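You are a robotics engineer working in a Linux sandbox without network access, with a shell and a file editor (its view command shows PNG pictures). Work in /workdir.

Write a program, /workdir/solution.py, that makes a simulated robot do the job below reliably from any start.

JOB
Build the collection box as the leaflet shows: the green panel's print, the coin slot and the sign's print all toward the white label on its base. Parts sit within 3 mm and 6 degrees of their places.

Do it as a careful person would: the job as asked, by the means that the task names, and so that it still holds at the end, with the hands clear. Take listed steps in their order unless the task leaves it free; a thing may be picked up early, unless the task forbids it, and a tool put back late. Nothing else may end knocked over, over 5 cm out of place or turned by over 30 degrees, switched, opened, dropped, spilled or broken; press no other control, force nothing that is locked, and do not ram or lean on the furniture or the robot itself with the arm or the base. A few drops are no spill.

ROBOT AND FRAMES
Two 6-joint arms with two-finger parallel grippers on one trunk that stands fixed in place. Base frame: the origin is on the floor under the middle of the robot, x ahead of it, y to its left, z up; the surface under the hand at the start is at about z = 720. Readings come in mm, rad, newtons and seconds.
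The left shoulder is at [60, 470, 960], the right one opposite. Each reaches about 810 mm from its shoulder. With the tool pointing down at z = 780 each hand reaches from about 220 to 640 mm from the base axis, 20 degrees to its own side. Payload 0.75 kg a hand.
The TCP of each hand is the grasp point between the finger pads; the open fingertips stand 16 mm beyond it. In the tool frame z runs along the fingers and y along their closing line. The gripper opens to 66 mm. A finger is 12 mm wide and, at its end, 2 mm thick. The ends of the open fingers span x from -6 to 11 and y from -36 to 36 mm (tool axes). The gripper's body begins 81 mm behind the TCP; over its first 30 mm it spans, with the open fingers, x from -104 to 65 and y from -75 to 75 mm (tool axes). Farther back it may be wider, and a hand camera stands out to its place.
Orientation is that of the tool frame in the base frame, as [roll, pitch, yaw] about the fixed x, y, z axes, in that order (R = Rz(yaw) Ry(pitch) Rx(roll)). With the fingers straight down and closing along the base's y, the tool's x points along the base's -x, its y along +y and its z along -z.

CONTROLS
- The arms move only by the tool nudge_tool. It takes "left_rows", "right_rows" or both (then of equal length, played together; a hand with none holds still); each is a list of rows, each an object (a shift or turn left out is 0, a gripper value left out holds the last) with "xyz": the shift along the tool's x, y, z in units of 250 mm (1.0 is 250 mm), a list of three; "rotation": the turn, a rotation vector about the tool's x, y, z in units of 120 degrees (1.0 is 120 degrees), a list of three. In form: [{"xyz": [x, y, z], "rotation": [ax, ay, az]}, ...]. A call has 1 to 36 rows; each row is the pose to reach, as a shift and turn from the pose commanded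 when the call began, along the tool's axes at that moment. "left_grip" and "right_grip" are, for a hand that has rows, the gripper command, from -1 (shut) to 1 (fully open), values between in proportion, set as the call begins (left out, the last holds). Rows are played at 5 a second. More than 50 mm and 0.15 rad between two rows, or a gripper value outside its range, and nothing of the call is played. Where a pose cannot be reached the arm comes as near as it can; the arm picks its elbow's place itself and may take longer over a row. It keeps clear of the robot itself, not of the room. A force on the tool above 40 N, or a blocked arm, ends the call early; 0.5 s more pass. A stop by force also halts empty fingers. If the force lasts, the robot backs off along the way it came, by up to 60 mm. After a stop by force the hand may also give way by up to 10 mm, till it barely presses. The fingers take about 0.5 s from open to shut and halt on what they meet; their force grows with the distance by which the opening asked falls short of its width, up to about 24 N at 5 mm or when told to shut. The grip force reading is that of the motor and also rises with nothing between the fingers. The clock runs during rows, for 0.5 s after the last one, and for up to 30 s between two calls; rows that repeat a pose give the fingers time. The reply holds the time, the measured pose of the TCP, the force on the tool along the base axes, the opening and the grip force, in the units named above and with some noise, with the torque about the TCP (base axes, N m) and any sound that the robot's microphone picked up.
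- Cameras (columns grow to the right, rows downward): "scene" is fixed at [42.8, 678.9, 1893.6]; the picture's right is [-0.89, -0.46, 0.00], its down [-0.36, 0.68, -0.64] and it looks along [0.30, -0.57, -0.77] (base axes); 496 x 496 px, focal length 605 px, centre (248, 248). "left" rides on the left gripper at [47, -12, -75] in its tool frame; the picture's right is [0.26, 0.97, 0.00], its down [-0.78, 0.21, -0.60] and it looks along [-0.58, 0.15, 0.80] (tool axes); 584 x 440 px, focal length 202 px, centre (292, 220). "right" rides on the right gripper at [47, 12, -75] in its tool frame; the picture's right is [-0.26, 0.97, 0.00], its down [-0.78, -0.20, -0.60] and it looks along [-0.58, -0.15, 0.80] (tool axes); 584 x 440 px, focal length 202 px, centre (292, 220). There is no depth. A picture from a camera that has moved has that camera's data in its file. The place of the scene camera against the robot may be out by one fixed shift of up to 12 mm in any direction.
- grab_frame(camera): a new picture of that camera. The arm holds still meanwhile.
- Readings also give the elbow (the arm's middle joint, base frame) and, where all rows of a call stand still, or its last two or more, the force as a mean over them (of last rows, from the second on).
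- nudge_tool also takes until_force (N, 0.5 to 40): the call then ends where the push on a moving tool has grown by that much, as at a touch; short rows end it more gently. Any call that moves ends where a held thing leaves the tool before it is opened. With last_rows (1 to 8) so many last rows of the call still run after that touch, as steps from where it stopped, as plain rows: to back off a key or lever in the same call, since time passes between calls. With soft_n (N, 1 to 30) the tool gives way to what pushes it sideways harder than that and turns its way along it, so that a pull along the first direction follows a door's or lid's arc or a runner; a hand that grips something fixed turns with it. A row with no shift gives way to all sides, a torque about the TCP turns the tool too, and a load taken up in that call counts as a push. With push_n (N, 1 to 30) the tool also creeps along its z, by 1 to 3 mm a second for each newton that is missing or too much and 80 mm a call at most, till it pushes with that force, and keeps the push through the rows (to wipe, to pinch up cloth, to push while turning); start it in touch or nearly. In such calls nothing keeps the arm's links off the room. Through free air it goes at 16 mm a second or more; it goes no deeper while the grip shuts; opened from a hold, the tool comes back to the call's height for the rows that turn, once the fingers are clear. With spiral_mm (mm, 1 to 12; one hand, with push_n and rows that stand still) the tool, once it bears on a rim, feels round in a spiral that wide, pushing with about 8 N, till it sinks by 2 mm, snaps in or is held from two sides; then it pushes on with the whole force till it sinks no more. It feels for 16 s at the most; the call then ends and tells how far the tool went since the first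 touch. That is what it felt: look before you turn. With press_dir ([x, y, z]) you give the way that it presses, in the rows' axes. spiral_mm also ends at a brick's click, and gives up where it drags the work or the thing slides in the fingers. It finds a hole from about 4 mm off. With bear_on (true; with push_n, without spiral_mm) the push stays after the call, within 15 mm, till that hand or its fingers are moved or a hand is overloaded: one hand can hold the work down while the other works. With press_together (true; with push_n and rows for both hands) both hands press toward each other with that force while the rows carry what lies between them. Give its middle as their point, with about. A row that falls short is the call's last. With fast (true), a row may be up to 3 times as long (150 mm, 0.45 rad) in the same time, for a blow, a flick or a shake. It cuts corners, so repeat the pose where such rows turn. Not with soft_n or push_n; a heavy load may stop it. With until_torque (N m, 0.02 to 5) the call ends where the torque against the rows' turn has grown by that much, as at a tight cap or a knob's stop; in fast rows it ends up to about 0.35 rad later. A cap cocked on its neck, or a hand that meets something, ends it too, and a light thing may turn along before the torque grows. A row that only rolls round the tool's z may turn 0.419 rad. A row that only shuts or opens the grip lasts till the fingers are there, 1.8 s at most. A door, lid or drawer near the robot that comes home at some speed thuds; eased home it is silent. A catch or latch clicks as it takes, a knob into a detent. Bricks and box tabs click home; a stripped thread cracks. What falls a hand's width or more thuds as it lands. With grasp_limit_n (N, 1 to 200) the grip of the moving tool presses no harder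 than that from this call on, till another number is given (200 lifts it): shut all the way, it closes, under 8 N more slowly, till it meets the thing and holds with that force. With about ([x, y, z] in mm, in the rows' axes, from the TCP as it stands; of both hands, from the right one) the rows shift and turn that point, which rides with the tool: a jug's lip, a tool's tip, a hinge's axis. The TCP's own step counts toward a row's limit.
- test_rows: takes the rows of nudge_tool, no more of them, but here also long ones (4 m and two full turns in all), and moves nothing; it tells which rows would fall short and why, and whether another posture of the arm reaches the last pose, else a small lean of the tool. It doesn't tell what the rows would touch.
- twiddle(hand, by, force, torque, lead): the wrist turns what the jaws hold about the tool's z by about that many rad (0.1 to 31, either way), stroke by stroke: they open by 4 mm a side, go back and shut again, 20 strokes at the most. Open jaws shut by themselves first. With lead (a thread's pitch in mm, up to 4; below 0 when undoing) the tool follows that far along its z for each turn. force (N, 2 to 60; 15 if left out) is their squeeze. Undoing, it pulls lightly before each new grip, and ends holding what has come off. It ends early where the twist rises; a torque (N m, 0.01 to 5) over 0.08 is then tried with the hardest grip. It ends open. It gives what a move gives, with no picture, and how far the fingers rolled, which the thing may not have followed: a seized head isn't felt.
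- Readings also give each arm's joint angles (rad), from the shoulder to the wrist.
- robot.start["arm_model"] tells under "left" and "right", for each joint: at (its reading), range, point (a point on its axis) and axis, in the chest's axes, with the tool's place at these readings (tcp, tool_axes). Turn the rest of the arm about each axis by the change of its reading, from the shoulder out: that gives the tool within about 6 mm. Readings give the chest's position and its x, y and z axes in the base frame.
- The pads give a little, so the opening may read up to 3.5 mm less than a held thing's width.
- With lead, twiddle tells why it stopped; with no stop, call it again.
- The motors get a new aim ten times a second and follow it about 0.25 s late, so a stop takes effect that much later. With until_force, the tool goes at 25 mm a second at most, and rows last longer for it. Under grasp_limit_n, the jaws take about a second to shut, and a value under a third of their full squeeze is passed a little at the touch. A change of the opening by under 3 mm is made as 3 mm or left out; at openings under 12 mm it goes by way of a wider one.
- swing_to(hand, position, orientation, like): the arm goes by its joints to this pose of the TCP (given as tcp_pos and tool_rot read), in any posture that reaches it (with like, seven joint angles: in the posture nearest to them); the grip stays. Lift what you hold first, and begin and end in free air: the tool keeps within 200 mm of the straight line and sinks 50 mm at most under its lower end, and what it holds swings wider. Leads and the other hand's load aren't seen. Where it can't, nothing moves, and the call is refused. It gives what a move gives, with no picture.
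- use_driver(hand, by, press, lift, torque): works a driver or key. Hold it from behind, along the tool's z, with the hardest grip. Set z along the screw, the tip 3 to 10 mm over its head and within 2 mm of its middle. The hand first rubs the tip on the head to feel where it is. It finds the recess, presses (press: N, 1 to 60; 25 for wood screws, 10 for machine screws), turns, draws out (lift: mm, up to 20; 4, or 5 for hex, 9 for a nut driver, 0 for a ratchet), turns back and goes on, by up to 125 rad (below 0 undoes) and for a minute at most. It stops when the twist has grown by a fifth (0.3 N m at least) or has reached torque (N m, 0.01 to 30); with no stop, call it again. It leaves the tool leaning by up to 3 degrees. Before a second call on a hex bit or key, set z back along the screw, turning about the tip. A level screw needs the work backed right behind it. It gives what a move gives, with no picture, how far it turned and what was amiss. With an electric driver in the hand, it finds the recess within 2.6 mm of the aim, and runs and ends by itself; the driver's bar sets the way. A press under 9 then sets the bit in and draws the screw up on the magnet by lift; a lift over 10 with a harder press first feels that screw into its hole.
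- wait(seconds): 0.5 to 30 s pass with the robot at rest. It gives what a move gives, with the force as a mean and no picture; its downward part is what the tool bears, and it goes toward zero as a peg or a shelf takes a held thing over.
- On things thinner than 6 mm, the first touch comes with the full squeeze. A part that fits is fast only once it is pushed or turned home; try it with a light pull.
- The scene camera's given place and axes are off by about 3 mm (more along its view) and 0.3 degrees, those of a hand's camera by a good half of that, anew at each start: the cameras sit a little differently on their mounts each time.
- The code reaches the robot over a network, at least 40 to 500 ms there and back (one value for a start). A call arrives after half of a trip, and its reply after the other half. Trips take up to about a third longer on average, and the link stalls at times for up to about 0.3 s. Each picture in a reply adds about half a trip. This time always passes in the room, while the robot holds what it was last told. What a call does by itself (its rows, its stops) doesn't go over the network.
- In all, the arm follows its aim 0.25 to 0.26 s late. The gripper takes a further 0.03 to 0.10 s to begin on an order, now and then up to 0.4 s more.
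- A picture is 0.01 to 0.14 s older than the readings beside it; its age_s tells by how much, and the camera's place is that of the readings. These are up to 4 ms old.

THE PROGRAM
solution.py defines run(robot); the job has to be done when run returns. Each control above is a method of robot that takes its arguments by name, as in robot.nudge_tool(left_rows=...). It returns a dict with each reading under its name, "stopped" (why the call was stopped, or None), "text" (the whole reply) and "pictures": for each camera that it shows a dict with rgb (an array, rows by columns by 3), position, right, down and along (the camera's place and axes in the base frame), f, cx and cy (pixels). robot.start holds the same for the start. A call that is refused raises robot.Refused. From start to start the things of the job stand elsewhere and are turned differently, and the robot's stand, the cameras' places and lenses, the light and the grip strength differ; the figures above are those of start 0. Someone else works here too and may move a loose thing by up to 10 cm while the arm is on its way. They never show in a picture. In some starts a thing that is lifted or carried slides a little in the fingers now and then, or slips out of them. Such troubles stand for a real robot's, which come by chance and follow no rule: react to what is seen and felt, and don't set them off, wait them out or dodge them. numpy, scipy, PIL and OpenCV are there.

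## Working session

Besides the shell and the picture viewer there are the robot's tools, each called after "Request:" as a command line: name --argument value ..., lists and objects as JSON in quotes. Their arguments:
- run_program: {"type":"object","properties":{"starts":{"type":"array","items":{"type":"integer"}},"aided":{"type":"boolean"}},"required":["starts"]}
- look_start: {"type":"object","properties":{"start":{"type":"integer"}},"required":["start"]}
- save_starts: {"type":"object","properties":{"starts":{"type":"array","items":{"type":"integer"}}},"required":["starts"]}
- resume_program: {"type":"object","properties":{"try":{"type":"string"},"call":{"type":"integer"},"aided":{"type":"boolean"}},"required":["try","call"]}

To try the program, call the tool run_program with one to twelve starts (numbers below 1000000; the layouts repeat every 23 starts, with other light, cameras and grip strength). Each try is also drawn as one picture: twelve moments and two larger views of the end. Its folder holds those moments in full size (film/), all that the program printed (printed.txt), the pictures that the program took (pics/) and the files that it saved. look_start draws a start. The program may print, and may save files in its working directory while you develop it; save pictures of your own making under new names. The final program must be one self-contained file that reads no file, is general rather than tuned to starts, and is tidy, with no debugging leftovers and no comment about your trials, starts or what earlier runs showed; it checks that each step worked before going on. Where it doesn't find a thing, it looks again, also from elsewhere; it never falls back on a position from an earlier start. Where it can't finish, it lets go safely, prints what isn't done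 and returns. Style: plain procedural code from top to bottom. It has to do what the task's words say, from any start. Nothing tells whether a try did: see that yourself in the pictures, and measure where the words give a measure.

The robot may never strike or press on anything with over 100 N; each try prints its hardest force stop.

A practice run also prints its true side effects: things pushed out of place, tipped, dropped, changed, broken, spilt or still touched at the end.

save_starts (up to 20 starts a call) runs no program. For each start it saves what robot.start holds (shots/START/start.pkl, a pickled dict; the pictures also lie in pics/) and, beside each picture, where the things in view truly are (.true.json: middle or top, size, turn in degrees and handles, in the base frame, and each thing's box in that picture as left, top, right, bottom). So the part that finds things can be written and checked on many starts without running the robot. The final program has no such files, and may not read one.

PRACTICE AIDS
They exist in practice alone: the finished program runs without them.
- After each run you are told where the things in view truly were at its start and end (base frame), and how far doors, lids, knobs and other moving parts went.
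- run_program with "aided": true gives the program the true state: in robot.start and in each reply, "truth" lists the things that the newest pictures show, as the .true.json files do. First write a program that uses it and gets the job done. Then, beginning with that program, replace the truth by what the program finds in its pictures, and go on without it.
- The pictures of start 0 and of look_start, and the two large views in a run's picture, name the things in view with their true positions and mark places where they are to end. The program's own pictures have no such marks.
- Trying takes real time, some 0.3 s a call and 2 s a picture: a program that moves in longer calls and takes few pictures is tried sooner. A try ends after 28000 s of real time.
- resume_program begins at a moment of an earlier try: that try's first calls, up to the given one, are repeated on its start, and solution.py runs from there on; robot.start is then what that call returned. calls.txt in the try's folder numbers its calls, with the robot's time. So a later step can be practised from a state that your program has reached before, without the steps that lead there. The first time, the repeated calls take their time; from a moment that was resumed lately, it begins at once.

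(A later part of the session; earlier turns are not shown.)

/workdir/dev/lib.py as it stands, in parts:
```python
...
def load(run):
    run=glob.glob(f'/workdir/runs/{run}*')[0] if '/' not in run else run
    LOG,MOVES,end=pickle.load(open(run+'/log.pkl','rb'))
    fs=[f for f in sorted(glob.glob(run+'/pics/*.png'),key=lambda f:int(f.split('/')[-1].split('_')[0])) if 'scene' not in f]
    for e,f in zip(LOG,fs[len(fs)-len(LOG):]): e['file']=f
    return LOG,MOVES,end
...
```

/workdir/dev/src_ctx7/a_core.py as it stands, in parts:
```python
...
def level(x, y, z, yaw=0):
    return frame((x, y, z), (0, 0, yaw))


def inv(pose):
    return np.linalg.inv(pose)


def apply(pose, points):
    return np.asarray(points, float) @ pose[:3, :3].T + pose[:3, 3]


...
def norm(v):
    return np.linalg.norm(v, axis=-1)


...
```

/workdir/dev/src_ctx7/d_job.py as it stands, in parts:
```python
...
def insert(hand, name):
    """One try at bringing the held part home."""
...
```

```bash
cd /workdir && awk '$1>=318 && $1<=425' runs/029_start255/trace.txt | cut -c1-170 | head -120
```

```text
320   507 fit l 0.94 base=0.94(0.1) p1=0.79(0.1) p2=0.90(0.1) p3=0.79(0.5) p4=0.85(0.3)
320   507 fit rl 0.91 second pane=0.81(0.2) base=0.91(0.8) p1=0.80(0.8) p2=0.93(0.8) p3=0.77(0.8) p4=0.93(0.9)
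320   507 fit rl 0.91 second pane=0.81(0.2) base=0.92(0.8) p1=0.80(0.8) p2=0.93(0.8) p3=0.77(0.8) p4=0.93(0.9)
320   507 fit rl 0.91 second pane=0.81(0.2) base=0.91(0.8) p1=0.79(0.8) p2=0.93(0.8) p3=0.77(0.8) p4=0.93(0.9)
320   507    stroke (0.5, (-1, 0), -12, 0.5) A[ -0.8  -0.1 -11.3] B[-0.9 -0.1 -6.8] turn[ 3.2 -3.   0.1] base[369.5 -25.7 -89.5]
323   512 fit l 0.95 base=0.93(0.2) p1=0.79(0.4) p2=0.90(0.1) p3=0.80(1.1) p4=0.85(0.2)
323   512 fit rl 0.95 second pane=0.88(0.2) base=0.92(0.5) p1=0.86(0.6) p2=0.93(0.2) p3=0.86(0.5) p4=0.94(0.6)
323   512    stroke (0.5, 0, -30, 0) A[  2.    0.7 -29. ] B[  2.    0.9 -28.5] turn[-0.1 -0.3  0.1] base[369.6 -25.8 -89.5]
326   518 fit l 0.92 base=0.93(0.2) p1=0.83(0.2) p2=0.83(0.2) p3=0.73(0.5) p4=0.78(0.1)
326   518 fit rl 0.89 second pane=0.80(0.4) base=0.84(1.1) p1=0.84(1.0) p2=0.85(1.3) p3=0.73(1.0) p4=0.93(1.2)
326   518 fit rl 0.89 second pane=0.79(0.5) base=0.88(0.3) p1=0.82(0.5) p2=0.81(0.3) p3=0.73(0.3) p4=0.92(0.3)
326   518 fit rl 0.90 second pane=0.78(0.4) base=0.87(0.3) p1=0.83(0.5) p2=0.85(0.3) p3=0.73(0.4) p4=0.92(0.4)
326   518    stroke (2.5, 0, -100, 0) A[  0.3  -1.  -99.5] B[  0.3  -0.4 -99.4] turn[-0.4 -0.   0.4] base[369.7 -25.7 -89.5]
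332   525 fit l 0.93 base=0.93(0.2) p1=0.72(0.4) p2=0.90(0.1) p3=0.79(0.3) p4=0.86(0.5)
332   525 fit rl 0.93 second pane=0.84(1.4) base=0.89(1.7) p1=0.76(1.9) p2=0.93(1.6) p3=0.90(1.6) p4=0.95(1.6)
332   525 left 0.84 [-0.09 -0.15  1.67]
333   525 fit l 0.93 base=0.93(0.0) p1=0.73(0.1) p2=0.90(0.1) p3=0.79(0.2) p4=0.86(0.3)
335   529 fit r 0.89 panel block=0.89(1.4)
336   529 fit r 0.66 panel block=0.89(0.1) front panel=0.24(0.3)
336   529 fit r 0.67 panel block=0.89(0.4) front panel=0.24(1.0)
336   529 fit r 0.68 panel block=0.89(0.7) front panel=0.27(1.6) col 0.44/0.7
337   529 fit l 0.92 base=0.93(0.0) p1=0.72(0.2) p2=0.90(0.2) p3=0.75(0.2) p4=0.86(0.3)
339   531 fit r 0.89 panel block=0.89(0.8)
340   531 fit r 0.67 panel block=0.89(0.2) front panel=0.24(0.5)
340   531 fit r 0.67 panel block=0.89(0.4) front panel=0.24(0.9)
340   531 fit r 0.66 panel block=0.88(0.5) front panel=0.24(1.0) col 0.45/0.7
341   531 fit l 0.91 base=0.92(0.0) p1=0.73(0.2) p2=0.90(0.2) p3=0.73(0.1) p4=0.86(0.3)
343   533 fit r 0.88 panel block=0.88(0.7)
343   533 fit r 0.88 panel block=0.88(0.8)
343   533 fit r 0.88 panel block=0.88(0.7)
344   533 fit r 0.63 panel block=0.88(0.2) front panel=0.19(0.2)
344   533 fit r 0.65 panel block=0.88(0.4) front panel=0.22(0.3)
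344   533 fit r 0.65 panel block=0.88(0.6) front panel=0.23(1.8) col 0.45/0.7
346   537 fit l 0.89 base=0.84(1.5) p1=0.86(1.5) p2=0.87(1.4) p3=0.74(1.7) p4=0.66(1.7)
348   539 fit r 0.88 panel block=0.88(0.6)
349   539 fit r 0.66 panel block=0.89(0.1) front panel=0.25(0.4)
349   539 fit r 0.66 panel block=0.88(0.3) front panel=0.24(0.8)
349   539 fit r 0.69 panel block=0.89(0.9) front panel=0.30(2.1) col 0.45/0.7
350   539 fit l 0.89 base=0.81(0.2) p1=0.81(0.6) p2=0.87(0.6) p3=0.77(0.6) p4=0.77(0.4)
352   540 fit r 0.89 panel block=0.89(0.8)
353   540 fit r 0.68 panel block=0.88(0.2) front panel=0.29(0.5)
353   540 fit r 0.69 panel block=0.88(0.5) front panel=0.32(1.1)
353   540 fit r 0.60 panel block=0.62(22.1) front panel=0.51(21.3) col 0.45/0.7
354   540 fit l 0.88 base=0.88(0.2) p1=0.78(0.4) p2=0.87(0.3) p3=0.66(0.5) p4=0.72(0.3)
356   542 fit r 0.88 panel block=0.88(0.2)
357   542 fit r 0.68 panel block=0.89(0.1) front panel=0.28(0.3)
357   542 fit r 0.67 panel block=0.89(0.4) front panel=0.26(0.9)
357   542 fit r 0.72 panel block=0.89(0.7) front panel=0.36(1.6) col 0.45/0.7
359   545 fit l 0.88 base=0.72(0.6) p1=0.87(0.7) p2=0.83(0.8) p3=0.77(0.4) p4=0.77(0.6)
361   546 fit r 0.88 panel block=0.88(1.0)
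362   546 fit r 0.69 panel block=0.88(0.1) front panel=0.30(0.4)
362   546 fit r 0.69 panel block=0.88(0.3) front panel=0.31(0.6)
362   546 fit r 0.69 panel block=0.88(0.7) front panel=0.30(1.5)
362   546 print front panel 0.84 650
362   546 front panel grip [  3.5   0.   74.    0.  180.    0. ] [0.52, 0.63, 0.44, 0.44]
364   551 fit r 0.87 panel block=0.87(2.1)
364   551 fit r 0.87 panel block=0.87(2.3)
364   551 fit r 0.86 panel block=0.86(2.4)
366   553 fit r 0.68 panel block=0.86(1.0) front panel=0.35(0.9)
366   553 fit r 0.63 panel block=0.86(1.0) front panel=0.28(0.7)
366   553 fit r 0.70 panel block=0.87(1.1) front panel=0.38(0.3)
369   556 fit r 0.55 panel block=0.70(2.1) front panel=0.36(2.3)
369   556 fit r 0.52 panel block=0.68(2.2) front panel=0.32(2.5)
369   556 fit r 0.54 panel block=0.67(2.7) front panel=0.36(3.9)
372   561 fit l 0.90 base=0.76(0.1) p1=0.86(0.2) p2=0.83(0.2) p3=0.82(0.3) p4=0.77(0.1)
374   565 fit r 0.88 panel block=0.88(1.8)
374   565 fit r 0.88 panel block=0.88(1.8)
374   565 fit r 0.88 panel block=0.88(1.7)
375   565 fit r 0.65 panel block=0.88(0.3) front panel=0.23(0.7)
375   565 fit r 0.67 panel block=0.89(0.5) front panel=0.26(1.2)
375   565 fit r 0.69 panel block=0.88(0.8) front panel=0.29(1.8) col 0.45/0.7
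376   565 fit l 0.90 base=0.77(0.1) p1=0.84(0.3) p2=0.83(0.3) p3=0.82(0.3) p4=0.77(0.1)
378   568 fit r 0.88 panel block=0.88(0.6)
378   568 fit r 0.88 panel block=0.88(0.5)
378   568 fit r 0.88 panel block=0.88(0.5)
379   568 fit r 0.64 panel block=0.88(0.1) front panel=0.22(0.3)
379   568 fit r 0.65 panel block=0.88(0.5) front panel=0.24(1.1)
379   568 fit r 0.69 panel block=0.88(0.9) front panel=0.31(1.9) col 0.45/0.7
381   573 fit l 0.90 base=0.91(1.3) p1=0.74(1.3) p2=0.88(1.0) p3=0.70(1.8) p4=0.85(1.1)
383   574 fit r 0.88 panel block=0.88(0.4)
384   574 fit r 0.68 panel block=0.88(0.1) front panel=0.28(0.3)
384   574 fit r 0.69 panel block=0.88(0.2) front panel=0.30(0.4)
384   574 fit r 0.71 panel block=0.89(0.6) front panel=0.33(1.3)
384   574 print front panel 0.84 650
384   574 front panel grip [  3.5   0.   74.    0.  180.    0. ] [0.52, 0.63, 0.45, 0.45]
386   579 fit r 0.87 panel block=0.87(1.9)
386   579 fit r 0.86 panel block=0.86(2.3)
386   579 fit r 0.86 panel block=0.86(2.5)
389   582 fit r 0.62 panel block=0.86(0.4) front panel=0.25(0.5)
389   582 fit r 0.60 panel block=0.75(1.3) front panel=0.30(1.3)
389   582 fit r 0.62 panel block=0.85(0.4) front panel=0.23(1.7) col 0.72/0.5
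392   585 fit l 0.91 base=0.90(0.0) p1=0.72(0.2) p2=0.90(0.1) p3=0.75(0.1) p4=0.85(0.2)
394   590 fit r 0.88 panel block=0.88(1.7)
394   590 fit r 0.88 panel block=0.88(1.9)
394   590 fit r 0.88 panel block=0.88(1.9)
395   590 fit r 0.65 panel block=0.88(0.2) front panel=0.24(0.5)
395   590 fit r 0.65 panel block=0.88(0.2) front panel=0.23(0.4)
395   590 fit r 0.64 panel block=0.89(0.7) front panel=0.19(1.7) col 0.45/0.7
396   590 fit l 0.90 base=0.89(0.0) p1=0.80(0.2) p2=0.84(0.1) p3=0.70(0.1) p4=0.85(0.2)
398   592 fit r 0.89 panel block=0.89(1.5)
399   592 fit r 0.65 panel block=0.88(0.2) front panel=0.22(0.2)
399   592 fit r 0.65 panel block=0.88(0.7) front panel=0.22(1.1)
399   592 fit r 0.66 panel block=0.89(1.1) front panel=0.22(1.8) col 0.45/0.7
401   596 fit l 0.90 base=0.88(1.1) p1=0.77(1.6) p2=0.86(1.3) p3=0.72(1.6) p4=0.78(1.0)
403   597 fit r 0.89 panel block=0.89(0.5)
404   597 fit r 0.69 panel block=0.89(0.2) front panel=0.30(0.5)
404   597 fit r 0.68 panel block=0.89(0.5) front panel=0.29(0.9)
404   597 fit r 0.69 panel block=0.90(0.8) front panel=0.29(1.6)
404   597 print front panel 0.83 650
404   597 front panel grip [  3.5   0.   74.    0.  180.    0. ] [0.52, 0.63, 0.45, 0.45]
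406   602 fit r 0.87 panel block=0.87(2.0)
406   602 fit r 0.87 panel block=0.87(2.2)
406   602 fit r 0.87 panel block=0.87(2.2)
411   607 fit r 0.56 panel block=0.81(0.7) front panel=0.18(0.8)
411   607 fit r 0.56 panel block=0.71(1.3) front panel=0.32(1.2)
411   607 fit r 0.66 panel block=0.85(1.0) front panel=0.35(2.5) col 0.71/0.6
414   611 fit l 0.90 base=0.90(1.0) p1=0.79(1.2) p2=0.87(1.2) p3=0.76(1.1) p4=0.72(1.1)
416   616 fit r 0.88 panel block=0.88(1.5)
416   616 fit r 0.88 panel block=0.88(1.5)
416   616 fit r 0.88 panel block=0.88(1.6)
```

```bash
cd /workdir && awk '$1>=325 && $1<=398' runs/029_start221/trace.txt | cut -c1-200 | grep -v ' fit l 0.9' | head -70; cat dev/mm.py; cat dev/t31.py
```

```text
325   638 hover [-1. -1.] A[2.6 1.8 2.2] B[ 2.1  1.1 11.4] turn[ 6.1 -6.2 -0.2] base[362.  -36.1 -91.3]
328   642 fit l 0.78 base=0.83(0.3) p1=0.52(0.2) p2=0.75(0.3) p3=0.74(0.6) p4=0.62(0.5)
328   642 fit l 0.79 base=0.85(0.5) p1=0.52(0.4) p2=0.75(0.6) p3=0.76(0.8) p4=0.67(0.8)
328   642 fit l 0.79 base=0.85(0.6) p1=0.53(0.6) p2=0.75(1.0) p3=0.74(0.8) p4=0.63(1.0)
328   642 fit rl 0.84 second pane=0.83(0.2) base=0.82(0.9) p1=0.75(1.0) p2=0.78(0.7) p3=0.86(1.1) p4=0.75(0.4)
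328   642 fit rl 0.84 second pane=0.84(1.2) base=0.81(0.9) p1=0.76(1.0) p2=0.78(0.7) p3=0.88(1.0) p4=0.74(0.4)
328   642 fit rl 0.84 second pane=0.83(1.1) base=0.84(1.0) p1=0.75(1.0) p2=0.78(0.7) p3=0.87(1.1) p4=0.71(0.5)
328   642    stroke (0.5, (0, -1), -5, 1) A[ 0.5 -1.6 -4.8] B[ 0.  -2.1  4.1] turn[ 6.  -6.1 -0.1] base[362.  -36.4 -91.3]
331   649 fit l 0.79 base=0.85(0.3) p1=0.50(0.2) p2=0.77(0.4) p3=0.72(0.7) p4=0.67(0.6)
331   649 fit l 0.80 base=0.85(0.4) p1=0.53(0.1) p2=0.77(0.4) p3=0.72(0.8) p4=0.69(0.7)
331   649 fit l 0.81 base=0.87(0.5) p1=0.54(0.3) p2=0.76(0.8) p3=0.72(1.1) p4=0.69(0.8)
331   649 fit rl 0.85 second pane=0.85(0.5) base=0.81(0.9) p1=0.78(1.4) p2=0.85(1.3) p3=0.89(0.7) p4=0.72(1.1)
331   649 fit rl 0.85 second pane=0.82(0.6) base=0.81(0.9) p1=0.78(1.4) p2=0.85(1.3) p3=0.89(0.6) p4=0.72(1.1)
331   649 fit rl 0.86 second pane=0.85(0.4) base=0.82(0.9) p1=0.79(1.4) p2=0.84(1.3) p3=0.88(0.8) p4=0.72(1.2)
331   649    stroke (0.5, (-1, 0), -12, 0.5) A[ -2.5  -0.5 -12.1] B[-2.6 -0.7 -8.2] turn[ 2.9 -2.6 -0. ] base[362.  -36.  -91.4]
334   657 fit l 0.76 base=0.83(0.2) p1=0.51(0.2) p2=0.72(0.1) p3=0.75(0.4) p4=0.57(0.4)
334   657 fit l 0.77 base=0.83(0.4) p1=0.54(0.4) p2=0.71(0.6) p3=0.76(0.6) p4=0.56(0.7)
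334   657 fit l 0.78 base=0.88(0.4) p1=0.55(0.4) p2=0.71(0.8) p3=0.76(0.6) p4=0.56(0.6)
334   657 fit rl 0.86 second pane=0.85(0.3) base=0.85(2.0) p1=0.80(2.0) p2=0.81(2.0) p3=0.88(1.9) p4=0.68(1.8)
334   657 fit rl 0.86 second pane=0.86(0.3) base=0.85(2.0) p1=0.80(2.0) p2=0.81(2.0) p3=0.88(1.9) p4=0.67(1.8)
334   657 fit rl 0.85 second pane=0.86(0.3) base=0.85(2.1) p1=0.79(2.1) p2=0.81(2.4) p3=0.88(1.8) p4=0.67(1.9)
334   657    stroke (0.5, 0, -30, 0) A[ -1.   -0.9 -29.3] B[ -1.   -0.2 -29.2] turn[ 0.1 -0.1  0.4] base[361.8 -36.2 -91.4]
337   666 fit l 0.75 base=0.82(0.1) p1=0.52(0.3) p2=0.82(0.2) p3=0.50(0.4) p4=0.67(0.3)
337   666 fit l 0.76 base=0.81(0.5) p1=0.52(0.9) p2=0.82(0.6) p3=0.53(0.5) p4=0.69(0.4)
337   666 fit l 0.75 base=0.81(0.4) p1=0.46(0.9) p2=0.82(0.5) p3=0.51(0.4) p4=0.69(0.4)
337   666 fit rl 0.79 second pane=0.45(1.3) base=0.85(1.7) p1=0.65(1.7) p2=0.80(1.7) p3=0.84(2.0) p4=0.65(1.7)
337   666 fit rl 0.83 second pane=0.76(7.3) base=0.85(1.7) p1=0.65(1.7) p2=0.79(1.6) p3=0.83(1.9) p4=0.65(1.7)
337   666 fit rl 0.80 second pane=0.48(1.6) base=0.85(2.0) p1=0.65(1.7) p2=0.80(2.0) p3=0.82(2.2) p4=0.71(2.3)
337   666 fit rl 0.82 base=0.85(1.8) p1=0.65(1.7) p2=0.80(1.7) p3=0.82(2.0) p4=0.65(1.8)
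337   666 fit rl 0.39 second pane=0.39(3.4)
337   666 fit rl 0.43 second pane=0.43(6.5)
337   666 fit rl 0.30 second pane=0.30(3.6)
337   666 fit rl 0.35 second pane=0.35(2.6)
337   666 fit rl 0.30 second pane=0.30(4.6)
337   666 fit rl 0.40 second pane=0.40(3.0)
337   666 fit rl 0.44 second pane=0.44(5.9)
337   666 fit rl 0.31 second pane=0.31(3.5)
337   666 fit rl 0.34 second pane=0.34(3.3)
337   666 fit rl 0.43 second pane=0.43(4.3)
337   666 fit rl 0.39 second pane=0.39(2.7)
337   666 fit rl 0.33 second pane=0.33(2.1)
337   666 fit rl 0.36 second pane=0.36(2.4)
337   666 fit rl 0.52 second pane=0.52(5.6)
337   666 fit rl 0.56 second pane=0.56(3.6)
337   666 fit rl 0.42 second pane=0.42(3.7)
337   666 fit rl 0.71 second pane=0.71(9.3)
337   666 fit rl 0.44 second pane=0.44(4.5)
337   666 fit rl 0.53 second pane=0.53(3.7)
337   666 fit rl 0.52 second pane=0.52(3.7)
337   666 fit rl 0.52 second pane=0.52(5.7)
337   666 fit rl 0.65 second pane=0.65(7.2)
337   666 fit rl 0.50 second pane=0.50(6.2)
337   666 fit rl 0.58 second pane=0.58(4.0)
337   666 fit rl 0.47 second pane=0.47(1.5)
337   666 fit rl 0.46 second pane=0.46(1.6)
337   666 fit rl 0.54 second pane=0.54(1.6)
337   666 fit rl 0.51 second pane=0.51(2.0)
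337   666 fit rl 0.42 second pane=0.42(2.7)
337   666 fit rl 0.56 second pane=0.56(7.6)
337   666 fit rl 0.84 second pane=0.84(6.6)
337   666 fit rl 0.56 second pane=0.56(1.3)
337   666 fit rl 0.53 second pane=0.53(2.5)
337   666 fit rl 0.80 second pane=0.80(4.9)
337   666 fit rl 0.80 second pane=0.80(4.9)
337   666 fit rl 0.53 second pane=0.53(4.9)
337   666 fit rl 0.80 second pane=0.80(3.2)
337   666 fit rl 0.84 second pane=0.84(5.4)
337   666 fit rl 0.46 second pane=0.46(1.6)
337   666 fit rl 0.80 second pane=0.80(1.7)
337   666 fit rl 0.76 second pane=0.76(1.5)
# mm.py scale cols run:call[b|r] ...
from lib import *
import sys
sc=float(sys.argv[1]); ims=[]; L={}
for a in sys.argv[3:]:
    r,a,*crop=a.split(':'); LOG=L.setdefault(r,None) or load(r)[0]; L[r]=LOG
    c=int(a.rstrip('br')); e=min(LOG,key=lambda e:abs(e['call']-c)); v=at(e,'before' if a[-1]=='b' or 'fitted' not in e else 'fitted')
    im=overlay(v,['none'] if a[-1]=='r' else None,sc)
    if crop: x0,y0,x1,y1=[int(int(k)*sc) for k in crop[0].split(',')]; im=im[y0:y1,x0:x1].copy()
    cv2.putText(im,r[4:]+' '+str(e['call'])+e['hand'][0],(3,14),0,.5,(0,255,255)); ims.append(im)
sheet(ims,int(sys.argv[2]))
# crops round a thing: t31.py scale cols name run:call ...
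from lib import *
import sys
sc=float(sys.argv[1]); ims=[]; L={}; name=sys.argv[3].replace('_',' '); R=int(240/sc)
for a in sys.argv[4:]:
    r,a=a.split(':'); LOG=L.setdefault(r,None) or load(r)[0]; L[r]=LOG
    c=int(a.rstrip('br')); i=min(range(len(LOG)),key=lambda i:abs(LOG[i]['call']-c)); e=LOG[i]
    if 'fitted' not in e: e['fitted']=dict(LOG[i+1]['before'])
    v=at(e,'before' if a[-1]=='b' else 'fitted'); im=overlay(v,['none'] if a[-1]=='r' else None,sc)
    px=project(v,apply(where(name),[(0,0,40)]))[0].astype(int); x0,y0=[int(np.clip(k-R,0,m-2*R)*sc) for k,m in zip(px,(584,440))]
    im=im[y0:y0+480,x0:x0+480].copy(); cv2.putText(im,r[4:]+' '+str(e['call'])+e['hand'][0],(3,14),0,.5,(0,255,255)); ims.append(im)
sheet(ims,int(sys.argv[2]))
```

```bash
cd /workdir/dev && export OMP_NUM_THREADS=1 && python3 mm.py 1.3 2 029_start255:336 029_start255:336r 029_start255:366 029_start255:8 && cd .. && awk '$1>=337 && $1<=398' runs/029_start221/trace.txt | cut -c1-200 | grep -v ' fit ' | head -70
```

```text
337   666 seek [0.62 0.76 0.61 0.76] [ 0.39 -0.55  6.49 -2.05 -0.24 -0.05]
337   666 !slid 8/2 [-0.08  0.05  7.52] [-1.2   1.08  0.01]
337   666    stroke (2.5, 0, -100, 0) A[   0.7   -0.6 -100.2] B[  0.7  -0.  -98.4] turn[-1.  -1.3  0.4] base[361.3 -36.8 -91.5]
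343   682 left 0.83 [-0.47 -0.    0.29]
348   693 print front panel 0.83 650
348   693 front panel grip [  3.5   0.   74.    0.  180.    0. ] [0.58, 0.7, 0.42, 0.42]
359   710 gap 1.80
365   720 seek [0.81 0.77 0.74 0.72] [ 0.17  0.29 -1.07  0.19  0.21 -0.18]
373   741 hover [ 1. -1.] A[2.1 1.9 3.2] B[ 1.6  1.2 12.2] turn[6.1 6.1 0.1] base[359.9 -35.7 -91.4]
376   745    stroke (0.5, (0, -1), -5, 1) A[ 1.8 -2.3 -6.2] B[ 1.3 -3.2  3. ] turn[6.2 6.2 0.3] base[359.6 -35.4 -91.4]
379   753 seek [0.8  0.75 0.74 0.73] [-0.06  0.08 -0.    0.12  0.02 -0.29]
379   753    stroke (0.5, (-1, 0), -12, 0.5) A[ 7.6 -1.5 -8.2] B[ 6.7 -2.7  3.7] turn[2.6 8.1 0.6] base[359.6 -35.3 -91.5]
382   773 seek [0.81 0.75 0.78 0.73] [-0.1   0.18 -0.17  0.04  0.1  -0.24]
382   773    stroke (0.5, (-1, 0), -12, 0.5) A[  0.2  -1.2 -14.5] B[-0.1 -1.7 -8. ] turn[2.9 4.4 0.2] base[359.9 -35.1 -91.4]
385   789 seek [0.78 0.72 0.72 0.73] [-0.28 -0.19  2.75 -0.37  0.1  -0.67]
385   789    stroke (0.5, 0, -30, 0) A[ -0.1  -2.4 -31.3] B[ -0.1  -2.6 -31.9] turn[-0.5 -0.3  0.1] base[360.3 -35.4 -91.3]
388   803 seek [0.64 0.66 0.59 0.71] [-0.84 -0.13 -1.77 -0.29 -9.18 -0.71]
388   803 !slid 4/10 [-3.63 -0.08 -1.39] [ 0.42 -9.78 -0.68]
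388   803    stroke (2.5, 0, -100, 0) A[ -5.    0.6 -78.3] B[ -5.9  -0.4 -91.1] turn[ 0.2 -8.7  0.7] base[360.5 -34.8 -91.6]
394   818 left 0.83 [-0.24 -1.38 -0.61]
397   830 lid grip [ -5.69   3.8   36.36 179.56  -0.    12.56] [0.43, 0.56, 0.36, 0.37]
```

View /workdir/dev/m.png

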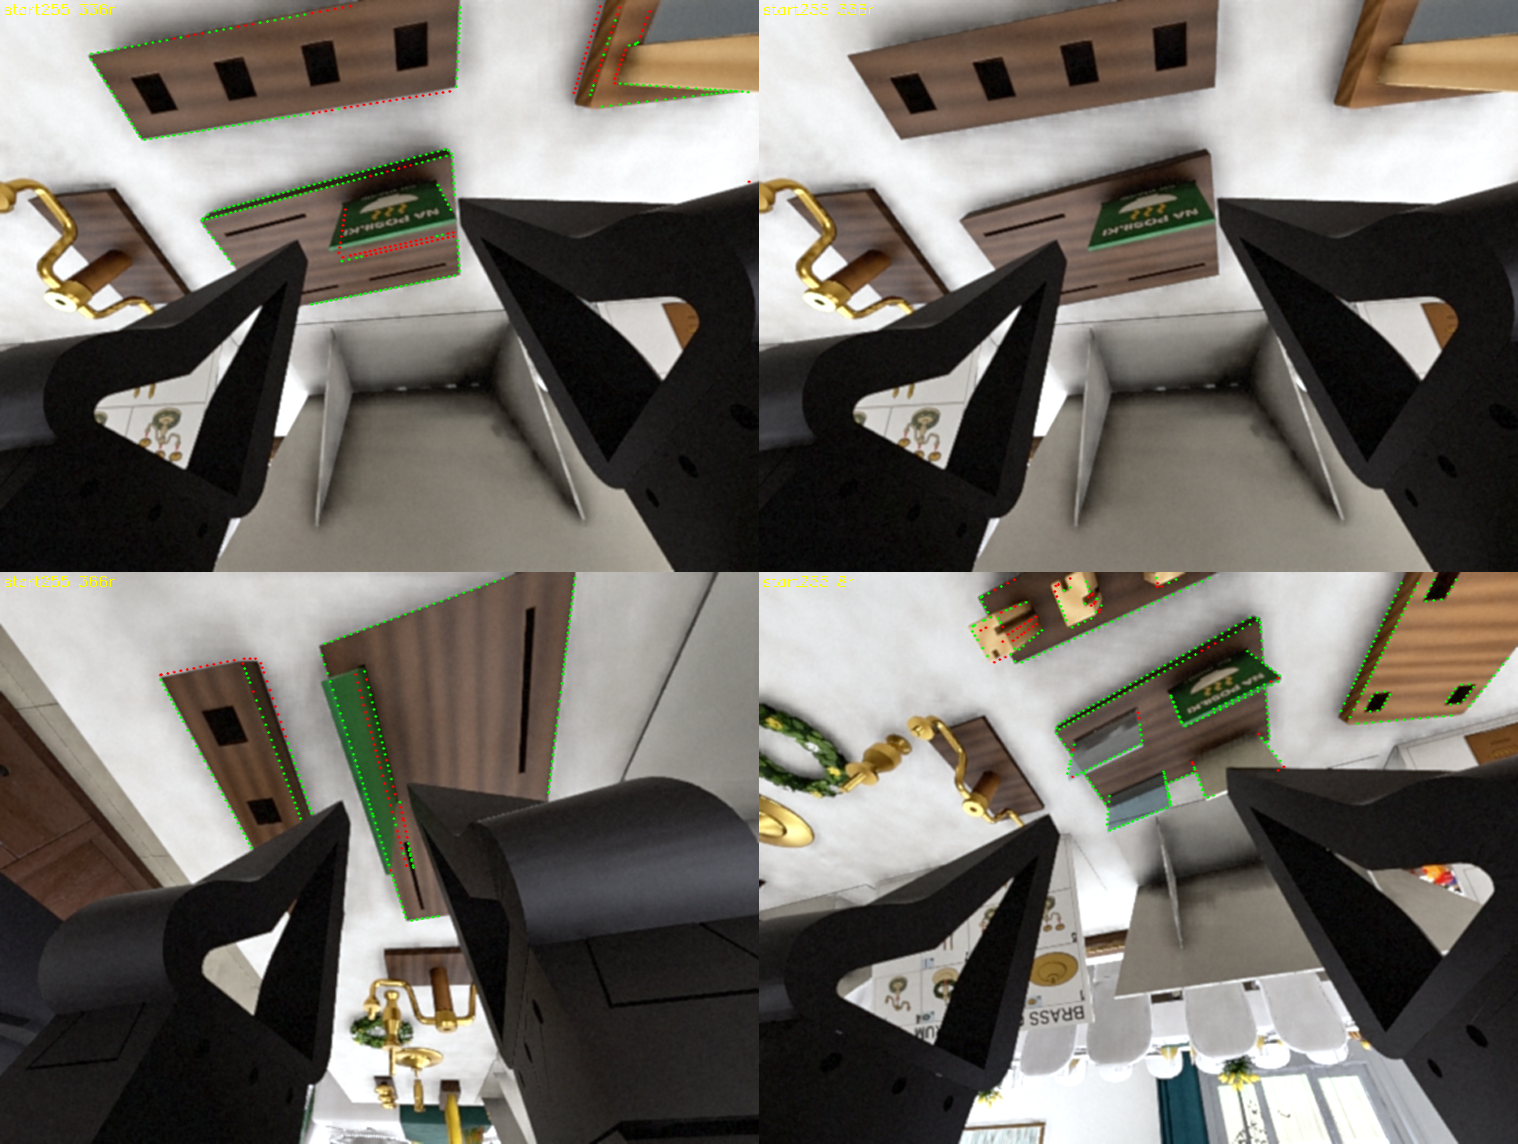

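```bash
cd /workdir/dev && export OMP_NUM_THREADS=1 && cat > tt.py <<'E'
# truth of box parts in the base's frame over calls: tt.py run lo hi [step]
from lib import *
import sys
LOG=load(sys.argv[1])[0]; lo,hi=int(sys.argv[2]),int(sys.argv[3]); prev=None
for e in LOG:
    if not lo<=e['call']<=hi or not e.get('truth'): continue
    T=e['truth']; T=T if isinstance(T,list) else T.get('things',T)
    b=[t for t in T if 'box base' in t['name']]
    if not b: continue
    B=level(*b[0]['middle'][:2],720,b[0]['turn'] if 'turn' in b[0] else b[0]['turn_deg'])
    s=''
    for t in T:
        if any(k in t['name'] for k in ('grooved','panel','pane','lid','egg')) and 'block' not in t['name'] and 'middle' in t:
            p=apply(inv(B),t['middle'])
            if norm(p[:2])<100: s+=' %s(%.0f,%.0f,%.0f)'%(t['name'][0]+t['name'].split()[-1][:3],*p)
    if s!=prev: print(e['call'],e['hand'][0],s)
    prev=s
E
python3 - <<'E'
import sys; sys.path.insert(0,'/workdir/dev')
from lib import *
LOG=load('029_start221')[0]
e=LOG[50]; print(type(e['truth']), str(e['truth'])[:400])
E
python3 tt.py 029_start221 365 440; python3 t31.py 2 3 base 029_start221:385 029_start221:388 029_start221:394 029_start221:387 029_start221:393 029_start221:415
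```

```text
<class 'list'> [{'name': 'collection box base', 'centre': [363.0, -33.0, 732.0], 'size': [144.0, 145.0, 25.0], 'yaw': -90.0, 'tilt': 0, 'foot_top_z': [720.0, 745.0]}, {'name': 'grooved post', 'centre': [353.0, -226.0, 784.0], 'size': [20.0, 20.0, 116.0], 'yaw': 96.0, 'tilt': 0, 'foot_top_z': [726.0, 842.0]}, {'name': 'grooved post', 'centre': [408.0, -86.0, 811.0], 'size': [20.0, 20.0, 116.0], 'yaw': 90.0, 'tiltTraceback (most recent call last):
  File "/workdir/dev/tt.py", line 10, in <module>
    B=level(*b[0]['middle'][:2],720,b[0]['turn'] if 'turn' in b[0] else b[0]['turn_deg'])
             ~~~~^^^^^^^^^^
KeyError: 'middle'
```

View /workdir/dev/m.png

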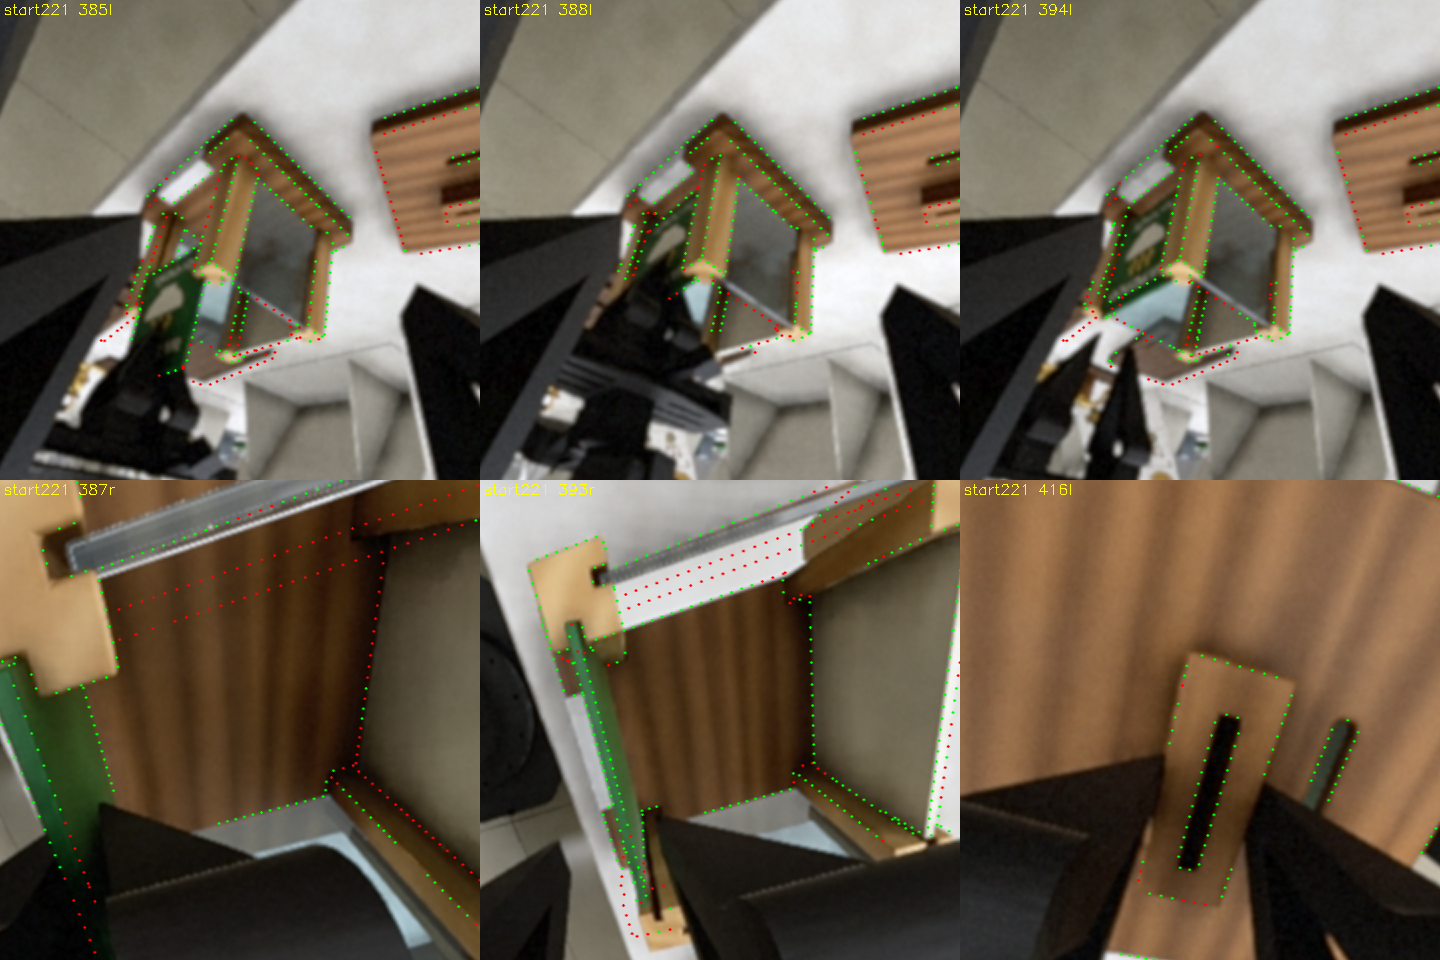

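```bash
cd /workdir/dev && export OMP_NUM_THREADS=1 && cat > tt.py <<'E'
# truth of box parts in the base's frame over calls: tt.py run lo hi
from lib import *
import sys
LOG=load(sys.argv[1])[0]; lo,hi=int(sys.argv[2]),int(sys.argv[3]); prev=None
for e in LOG:
    if not lo<=e['call']<=hi or not e.get('truth'): continue
    T=e['truth']
    b=[t for t in T if 'box base' in t['name']]
    if not b: continue
    B=level(*b[0]['centre'][:2],720,b[0]['yaw'])
    s=''
    for t in T:
        if any(k in t['name'] for k in ('grooved','panel','pane','lid','egg')) and 'block' not in t['name']:
            p=apply(inv(B),t['centre'])
            if norm(p[:2])<100: s+=' %s(%.0f,%.0f,%.0f t%s y%.0f)'%(t['name'][0]+t['name'].split()[-1][:2],*p,t['tilt'],(t['yaw']-b[0]['yaw']+45)%90-45)
    if s!=prev and (len(sys.argv)<5 or e['hand'][0]==sys.argv[4]): print(e['call'],e['hand'][0],s)
    prev=s
E
python3 tt.py 029_start221 365 440; python3 mm.py 2 2 029_start221:393r:130,60,430,330 029_start221:384r:130,60,430,330 029_start221:381r:130,60,430,330 029_start221:387r:130,60,430,330
```

```text
365 l  gpo(48,-48,66 t0 y0) gpo(48,48,66 t0 y0) gpo(-48,-48,66 t0 y0) gpo(-48,48,66 t0 y0) fpa(0,-55,215 t9 y1) spa(-51,1,73 t0 y0) bpa(0,51,73 t0 y0) spa(50,0,73 t0 y0)
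370 r  gpo(48,-48,66 t0 y0) gpo(48,48,66 t0 y0) gpo(-48,-48,66 t0 y0) gpo(-48,48,66 t0 y0) fpa(0,-56,186 t9 y0) spa(-51,1,73 t0 y0) bpa(0,51,73 t0 y0) spa(50,0,73 t0 y0)
375 r  gpo(48,-50,66 t2 y0) gpo(48,48,66 t0 y0) gpo(-48,-48,66 t0 y0) gpo(-48,48,66 t0 y0) fpa(2,-60,169 t9 y0) spa(-51,1,73 t0 y0) bpa(0,51,73 t0 y0) spa(50,0,73 t0 y0)
378 r  gpo(48,-48,66 t0 y0) gpo(48,48,66 t0 y0) gpo(-51,-48,66 t3 y-1) gpo(-50,48,66 t2 y0) fpa(-3,-56,168 t8 y0) spa(-53,1,73 t3 y-1) bpa(0,51,73 t0 y0) spa(50,0,73 t0 y0)
381 r  gpo(49,-48,66 t2 y0) gpo(49,48,66 t1 y0) gpo(-49,-48,66 t1 y-1) gpo(-48,49,66 t0 y0) fpa(1,-55,160 t6 y-1) spa(-51,1,73 t0 y0) bpa(0,51,73 t0 y0) spa(52,0,73 t1 y0)
384 r  gpo(49,-48,66 t2 y0) gpo(49,48,66 t1 y0) gpo(-49,-49,66 t1 y-1) gpo(-48,49,66 t0 y0) fpa(-2,-54,140 t1 y-1) spa(-51,1,73 t0 y-1) bpa(0,51,73 t0 y0) spa(52,0,73 t2 y0)
387 r  gpo(51,-48,66 t3 y0) gpo(50,48,66 t2 y-1) gpo(-53,-48,66 t5 y-1) gpo(-51,49,66 t4 y0) fpa(-7,-52,87 t5 y-2) spa(-55,1,73 t4 y-1) bpa(0,51,73 t0 y0) spa(53,-1,73 t3 y0)
388 l  gpo(51,-47,66 t4 y0) gpo(50,49,66 t2 y-1) gpo(-53,-47,66 t5 y-1) gpo(-51,50,66 t4 y0) fpa(-7,-51,87 t5 y-2) spa(-55,2,73 t4 y-1) bpa(0,52,73 t0 y0) spa(53,0,73 t3 y0)
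393 r  gpo(52,-47,66 t3 y1) gpo(50,48,66 t2 y0) gpo(-51,-48,68 t4 y0) gpo(-50,49,67 t3 y0) fpa(-5,-51,86 t4 y-1) spa(-53,1,73 t4 y-1) bpa(0,51,73 t0 y0) spa(54,-0,73 t3 y1)
410 l  gpo(52,-47,66 t3 y1) gpo(50,48,66 t2 y0) gpo(-51,-48,68 t4 y0) gpo(-50,49,67 t3 y0) fpa(-5,-51,86 t4 y-1) spa(-53,1,73 t4 y-1) bpa(0,51,73 t0 y0) spa(54,-0,73 t3 y1) sli(-3,-6,182 t5 y1)
416 l  gpo(52,-47,66 t3 y1) gpo(50,48,66 t2 y0) gpo(-51,-48,68 t4 y0) gpo(-50,49,67 t3 y0) fpa(-5,-51,86 t4 y-1) spa(-53,1,73 t4 y-1) bpa(0,51,73 t0 y0) spa(54,-0,73 t3 y1) sli(-1,-4,156 t5 y0)
423 l  gpo(52,-47,66 t3 y1) gpo(50,48,66 t2 y0) gpo(-51,-48,68 t4 y0) gpo(-50,49,67 t3 y0) fpa(-5,-51,86 t4 y-1) spa(-53,1,73 t3 y-1) bpa(0,51,73 t0 y0) spa(54,-0,73 t3 y1) sli(-1,-4,147 t3 y0)
426 l  gpo(52,-47,66 t3 y1) gpo(50,48,66 t2 y0) gpo(-51,-48,67 t4 y0) gpo(-50,49,67 t3 y0) fpa(-5,-51,85 t4 y-1) spa(-53,1,73 t3 y-1) bpa(0,51,73 t0 y0) spa(54,-0,73 t3 y1) sli(-1,-4,147 t3 y1)
427 r  gpo(52,-47,66 t3 y1) gpo(50,48,66 t2 y0) gpo(-51,-48,67 t4 y0) gpo(-50,49,67 t3 y0) fpa(-5,-51,85 t3 y-1) spa(-53,1,73 t3 y-1) bpa(0,51,73 t0 y0) spa(54,-0,73 t3 y1) sli(-1,-4,147 t3 y1)
429 r  gpo(52,-47,66 t3 y1) gpo(50,48,66 t2 y0) gpo(-51,-48,67 t4 y0) gpo(-50,49,67 t3 y0) fpa(-4,-51,85 t3 y-1) spa(-53,1,73 t3 y-1) bpa(0,51,73 t0 y0) spa(54,-0,73 t3 y1) sli(-2,-4,174 t3 y0)
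431 l  gpo(52,-47,66 t3 y1) gpo(50,48,66 t2 y0) gpo(-51,-48,67 t4 y0) gpo(-50,49,67 t3 y0) fpa(-4,-51,85 t3 y-1) spa(-53,1,73 t3 y-1) bpa(0,51,73 t0 y0) spa(54,-0,73 t3 y1) sli(-3,-2,183 t5 y1)
436 l  gpo(52,-47,66 t3 y1) gpo(50,48,66 t2 y0) gpo(-51,-48,67 t4 y0) gpo(-50,49,67 t3 y0) fpa(-4,-51,85 t3 y-1) spa(-53,1,73 t3 y-1) bpa(0,51,73 t0 y0) spa(54,-0,73 t3 y1) sli(-1,-4,158 t5 y0)
440 l  gpo(52,-47,66 t3 y1) gpo(50,49,66 t3 y0) gpo(-50,-48,67 t3 y0) gpo(-50,49,67 t2 y0) fpa(-4,-51,85 t3 y-1) spa(-53,1,73 t3 y-1) bpa(0,51,73 t0 y0) spa(54,-0,73 t3 y1) sli(0,-3,148 t4 y0)
```

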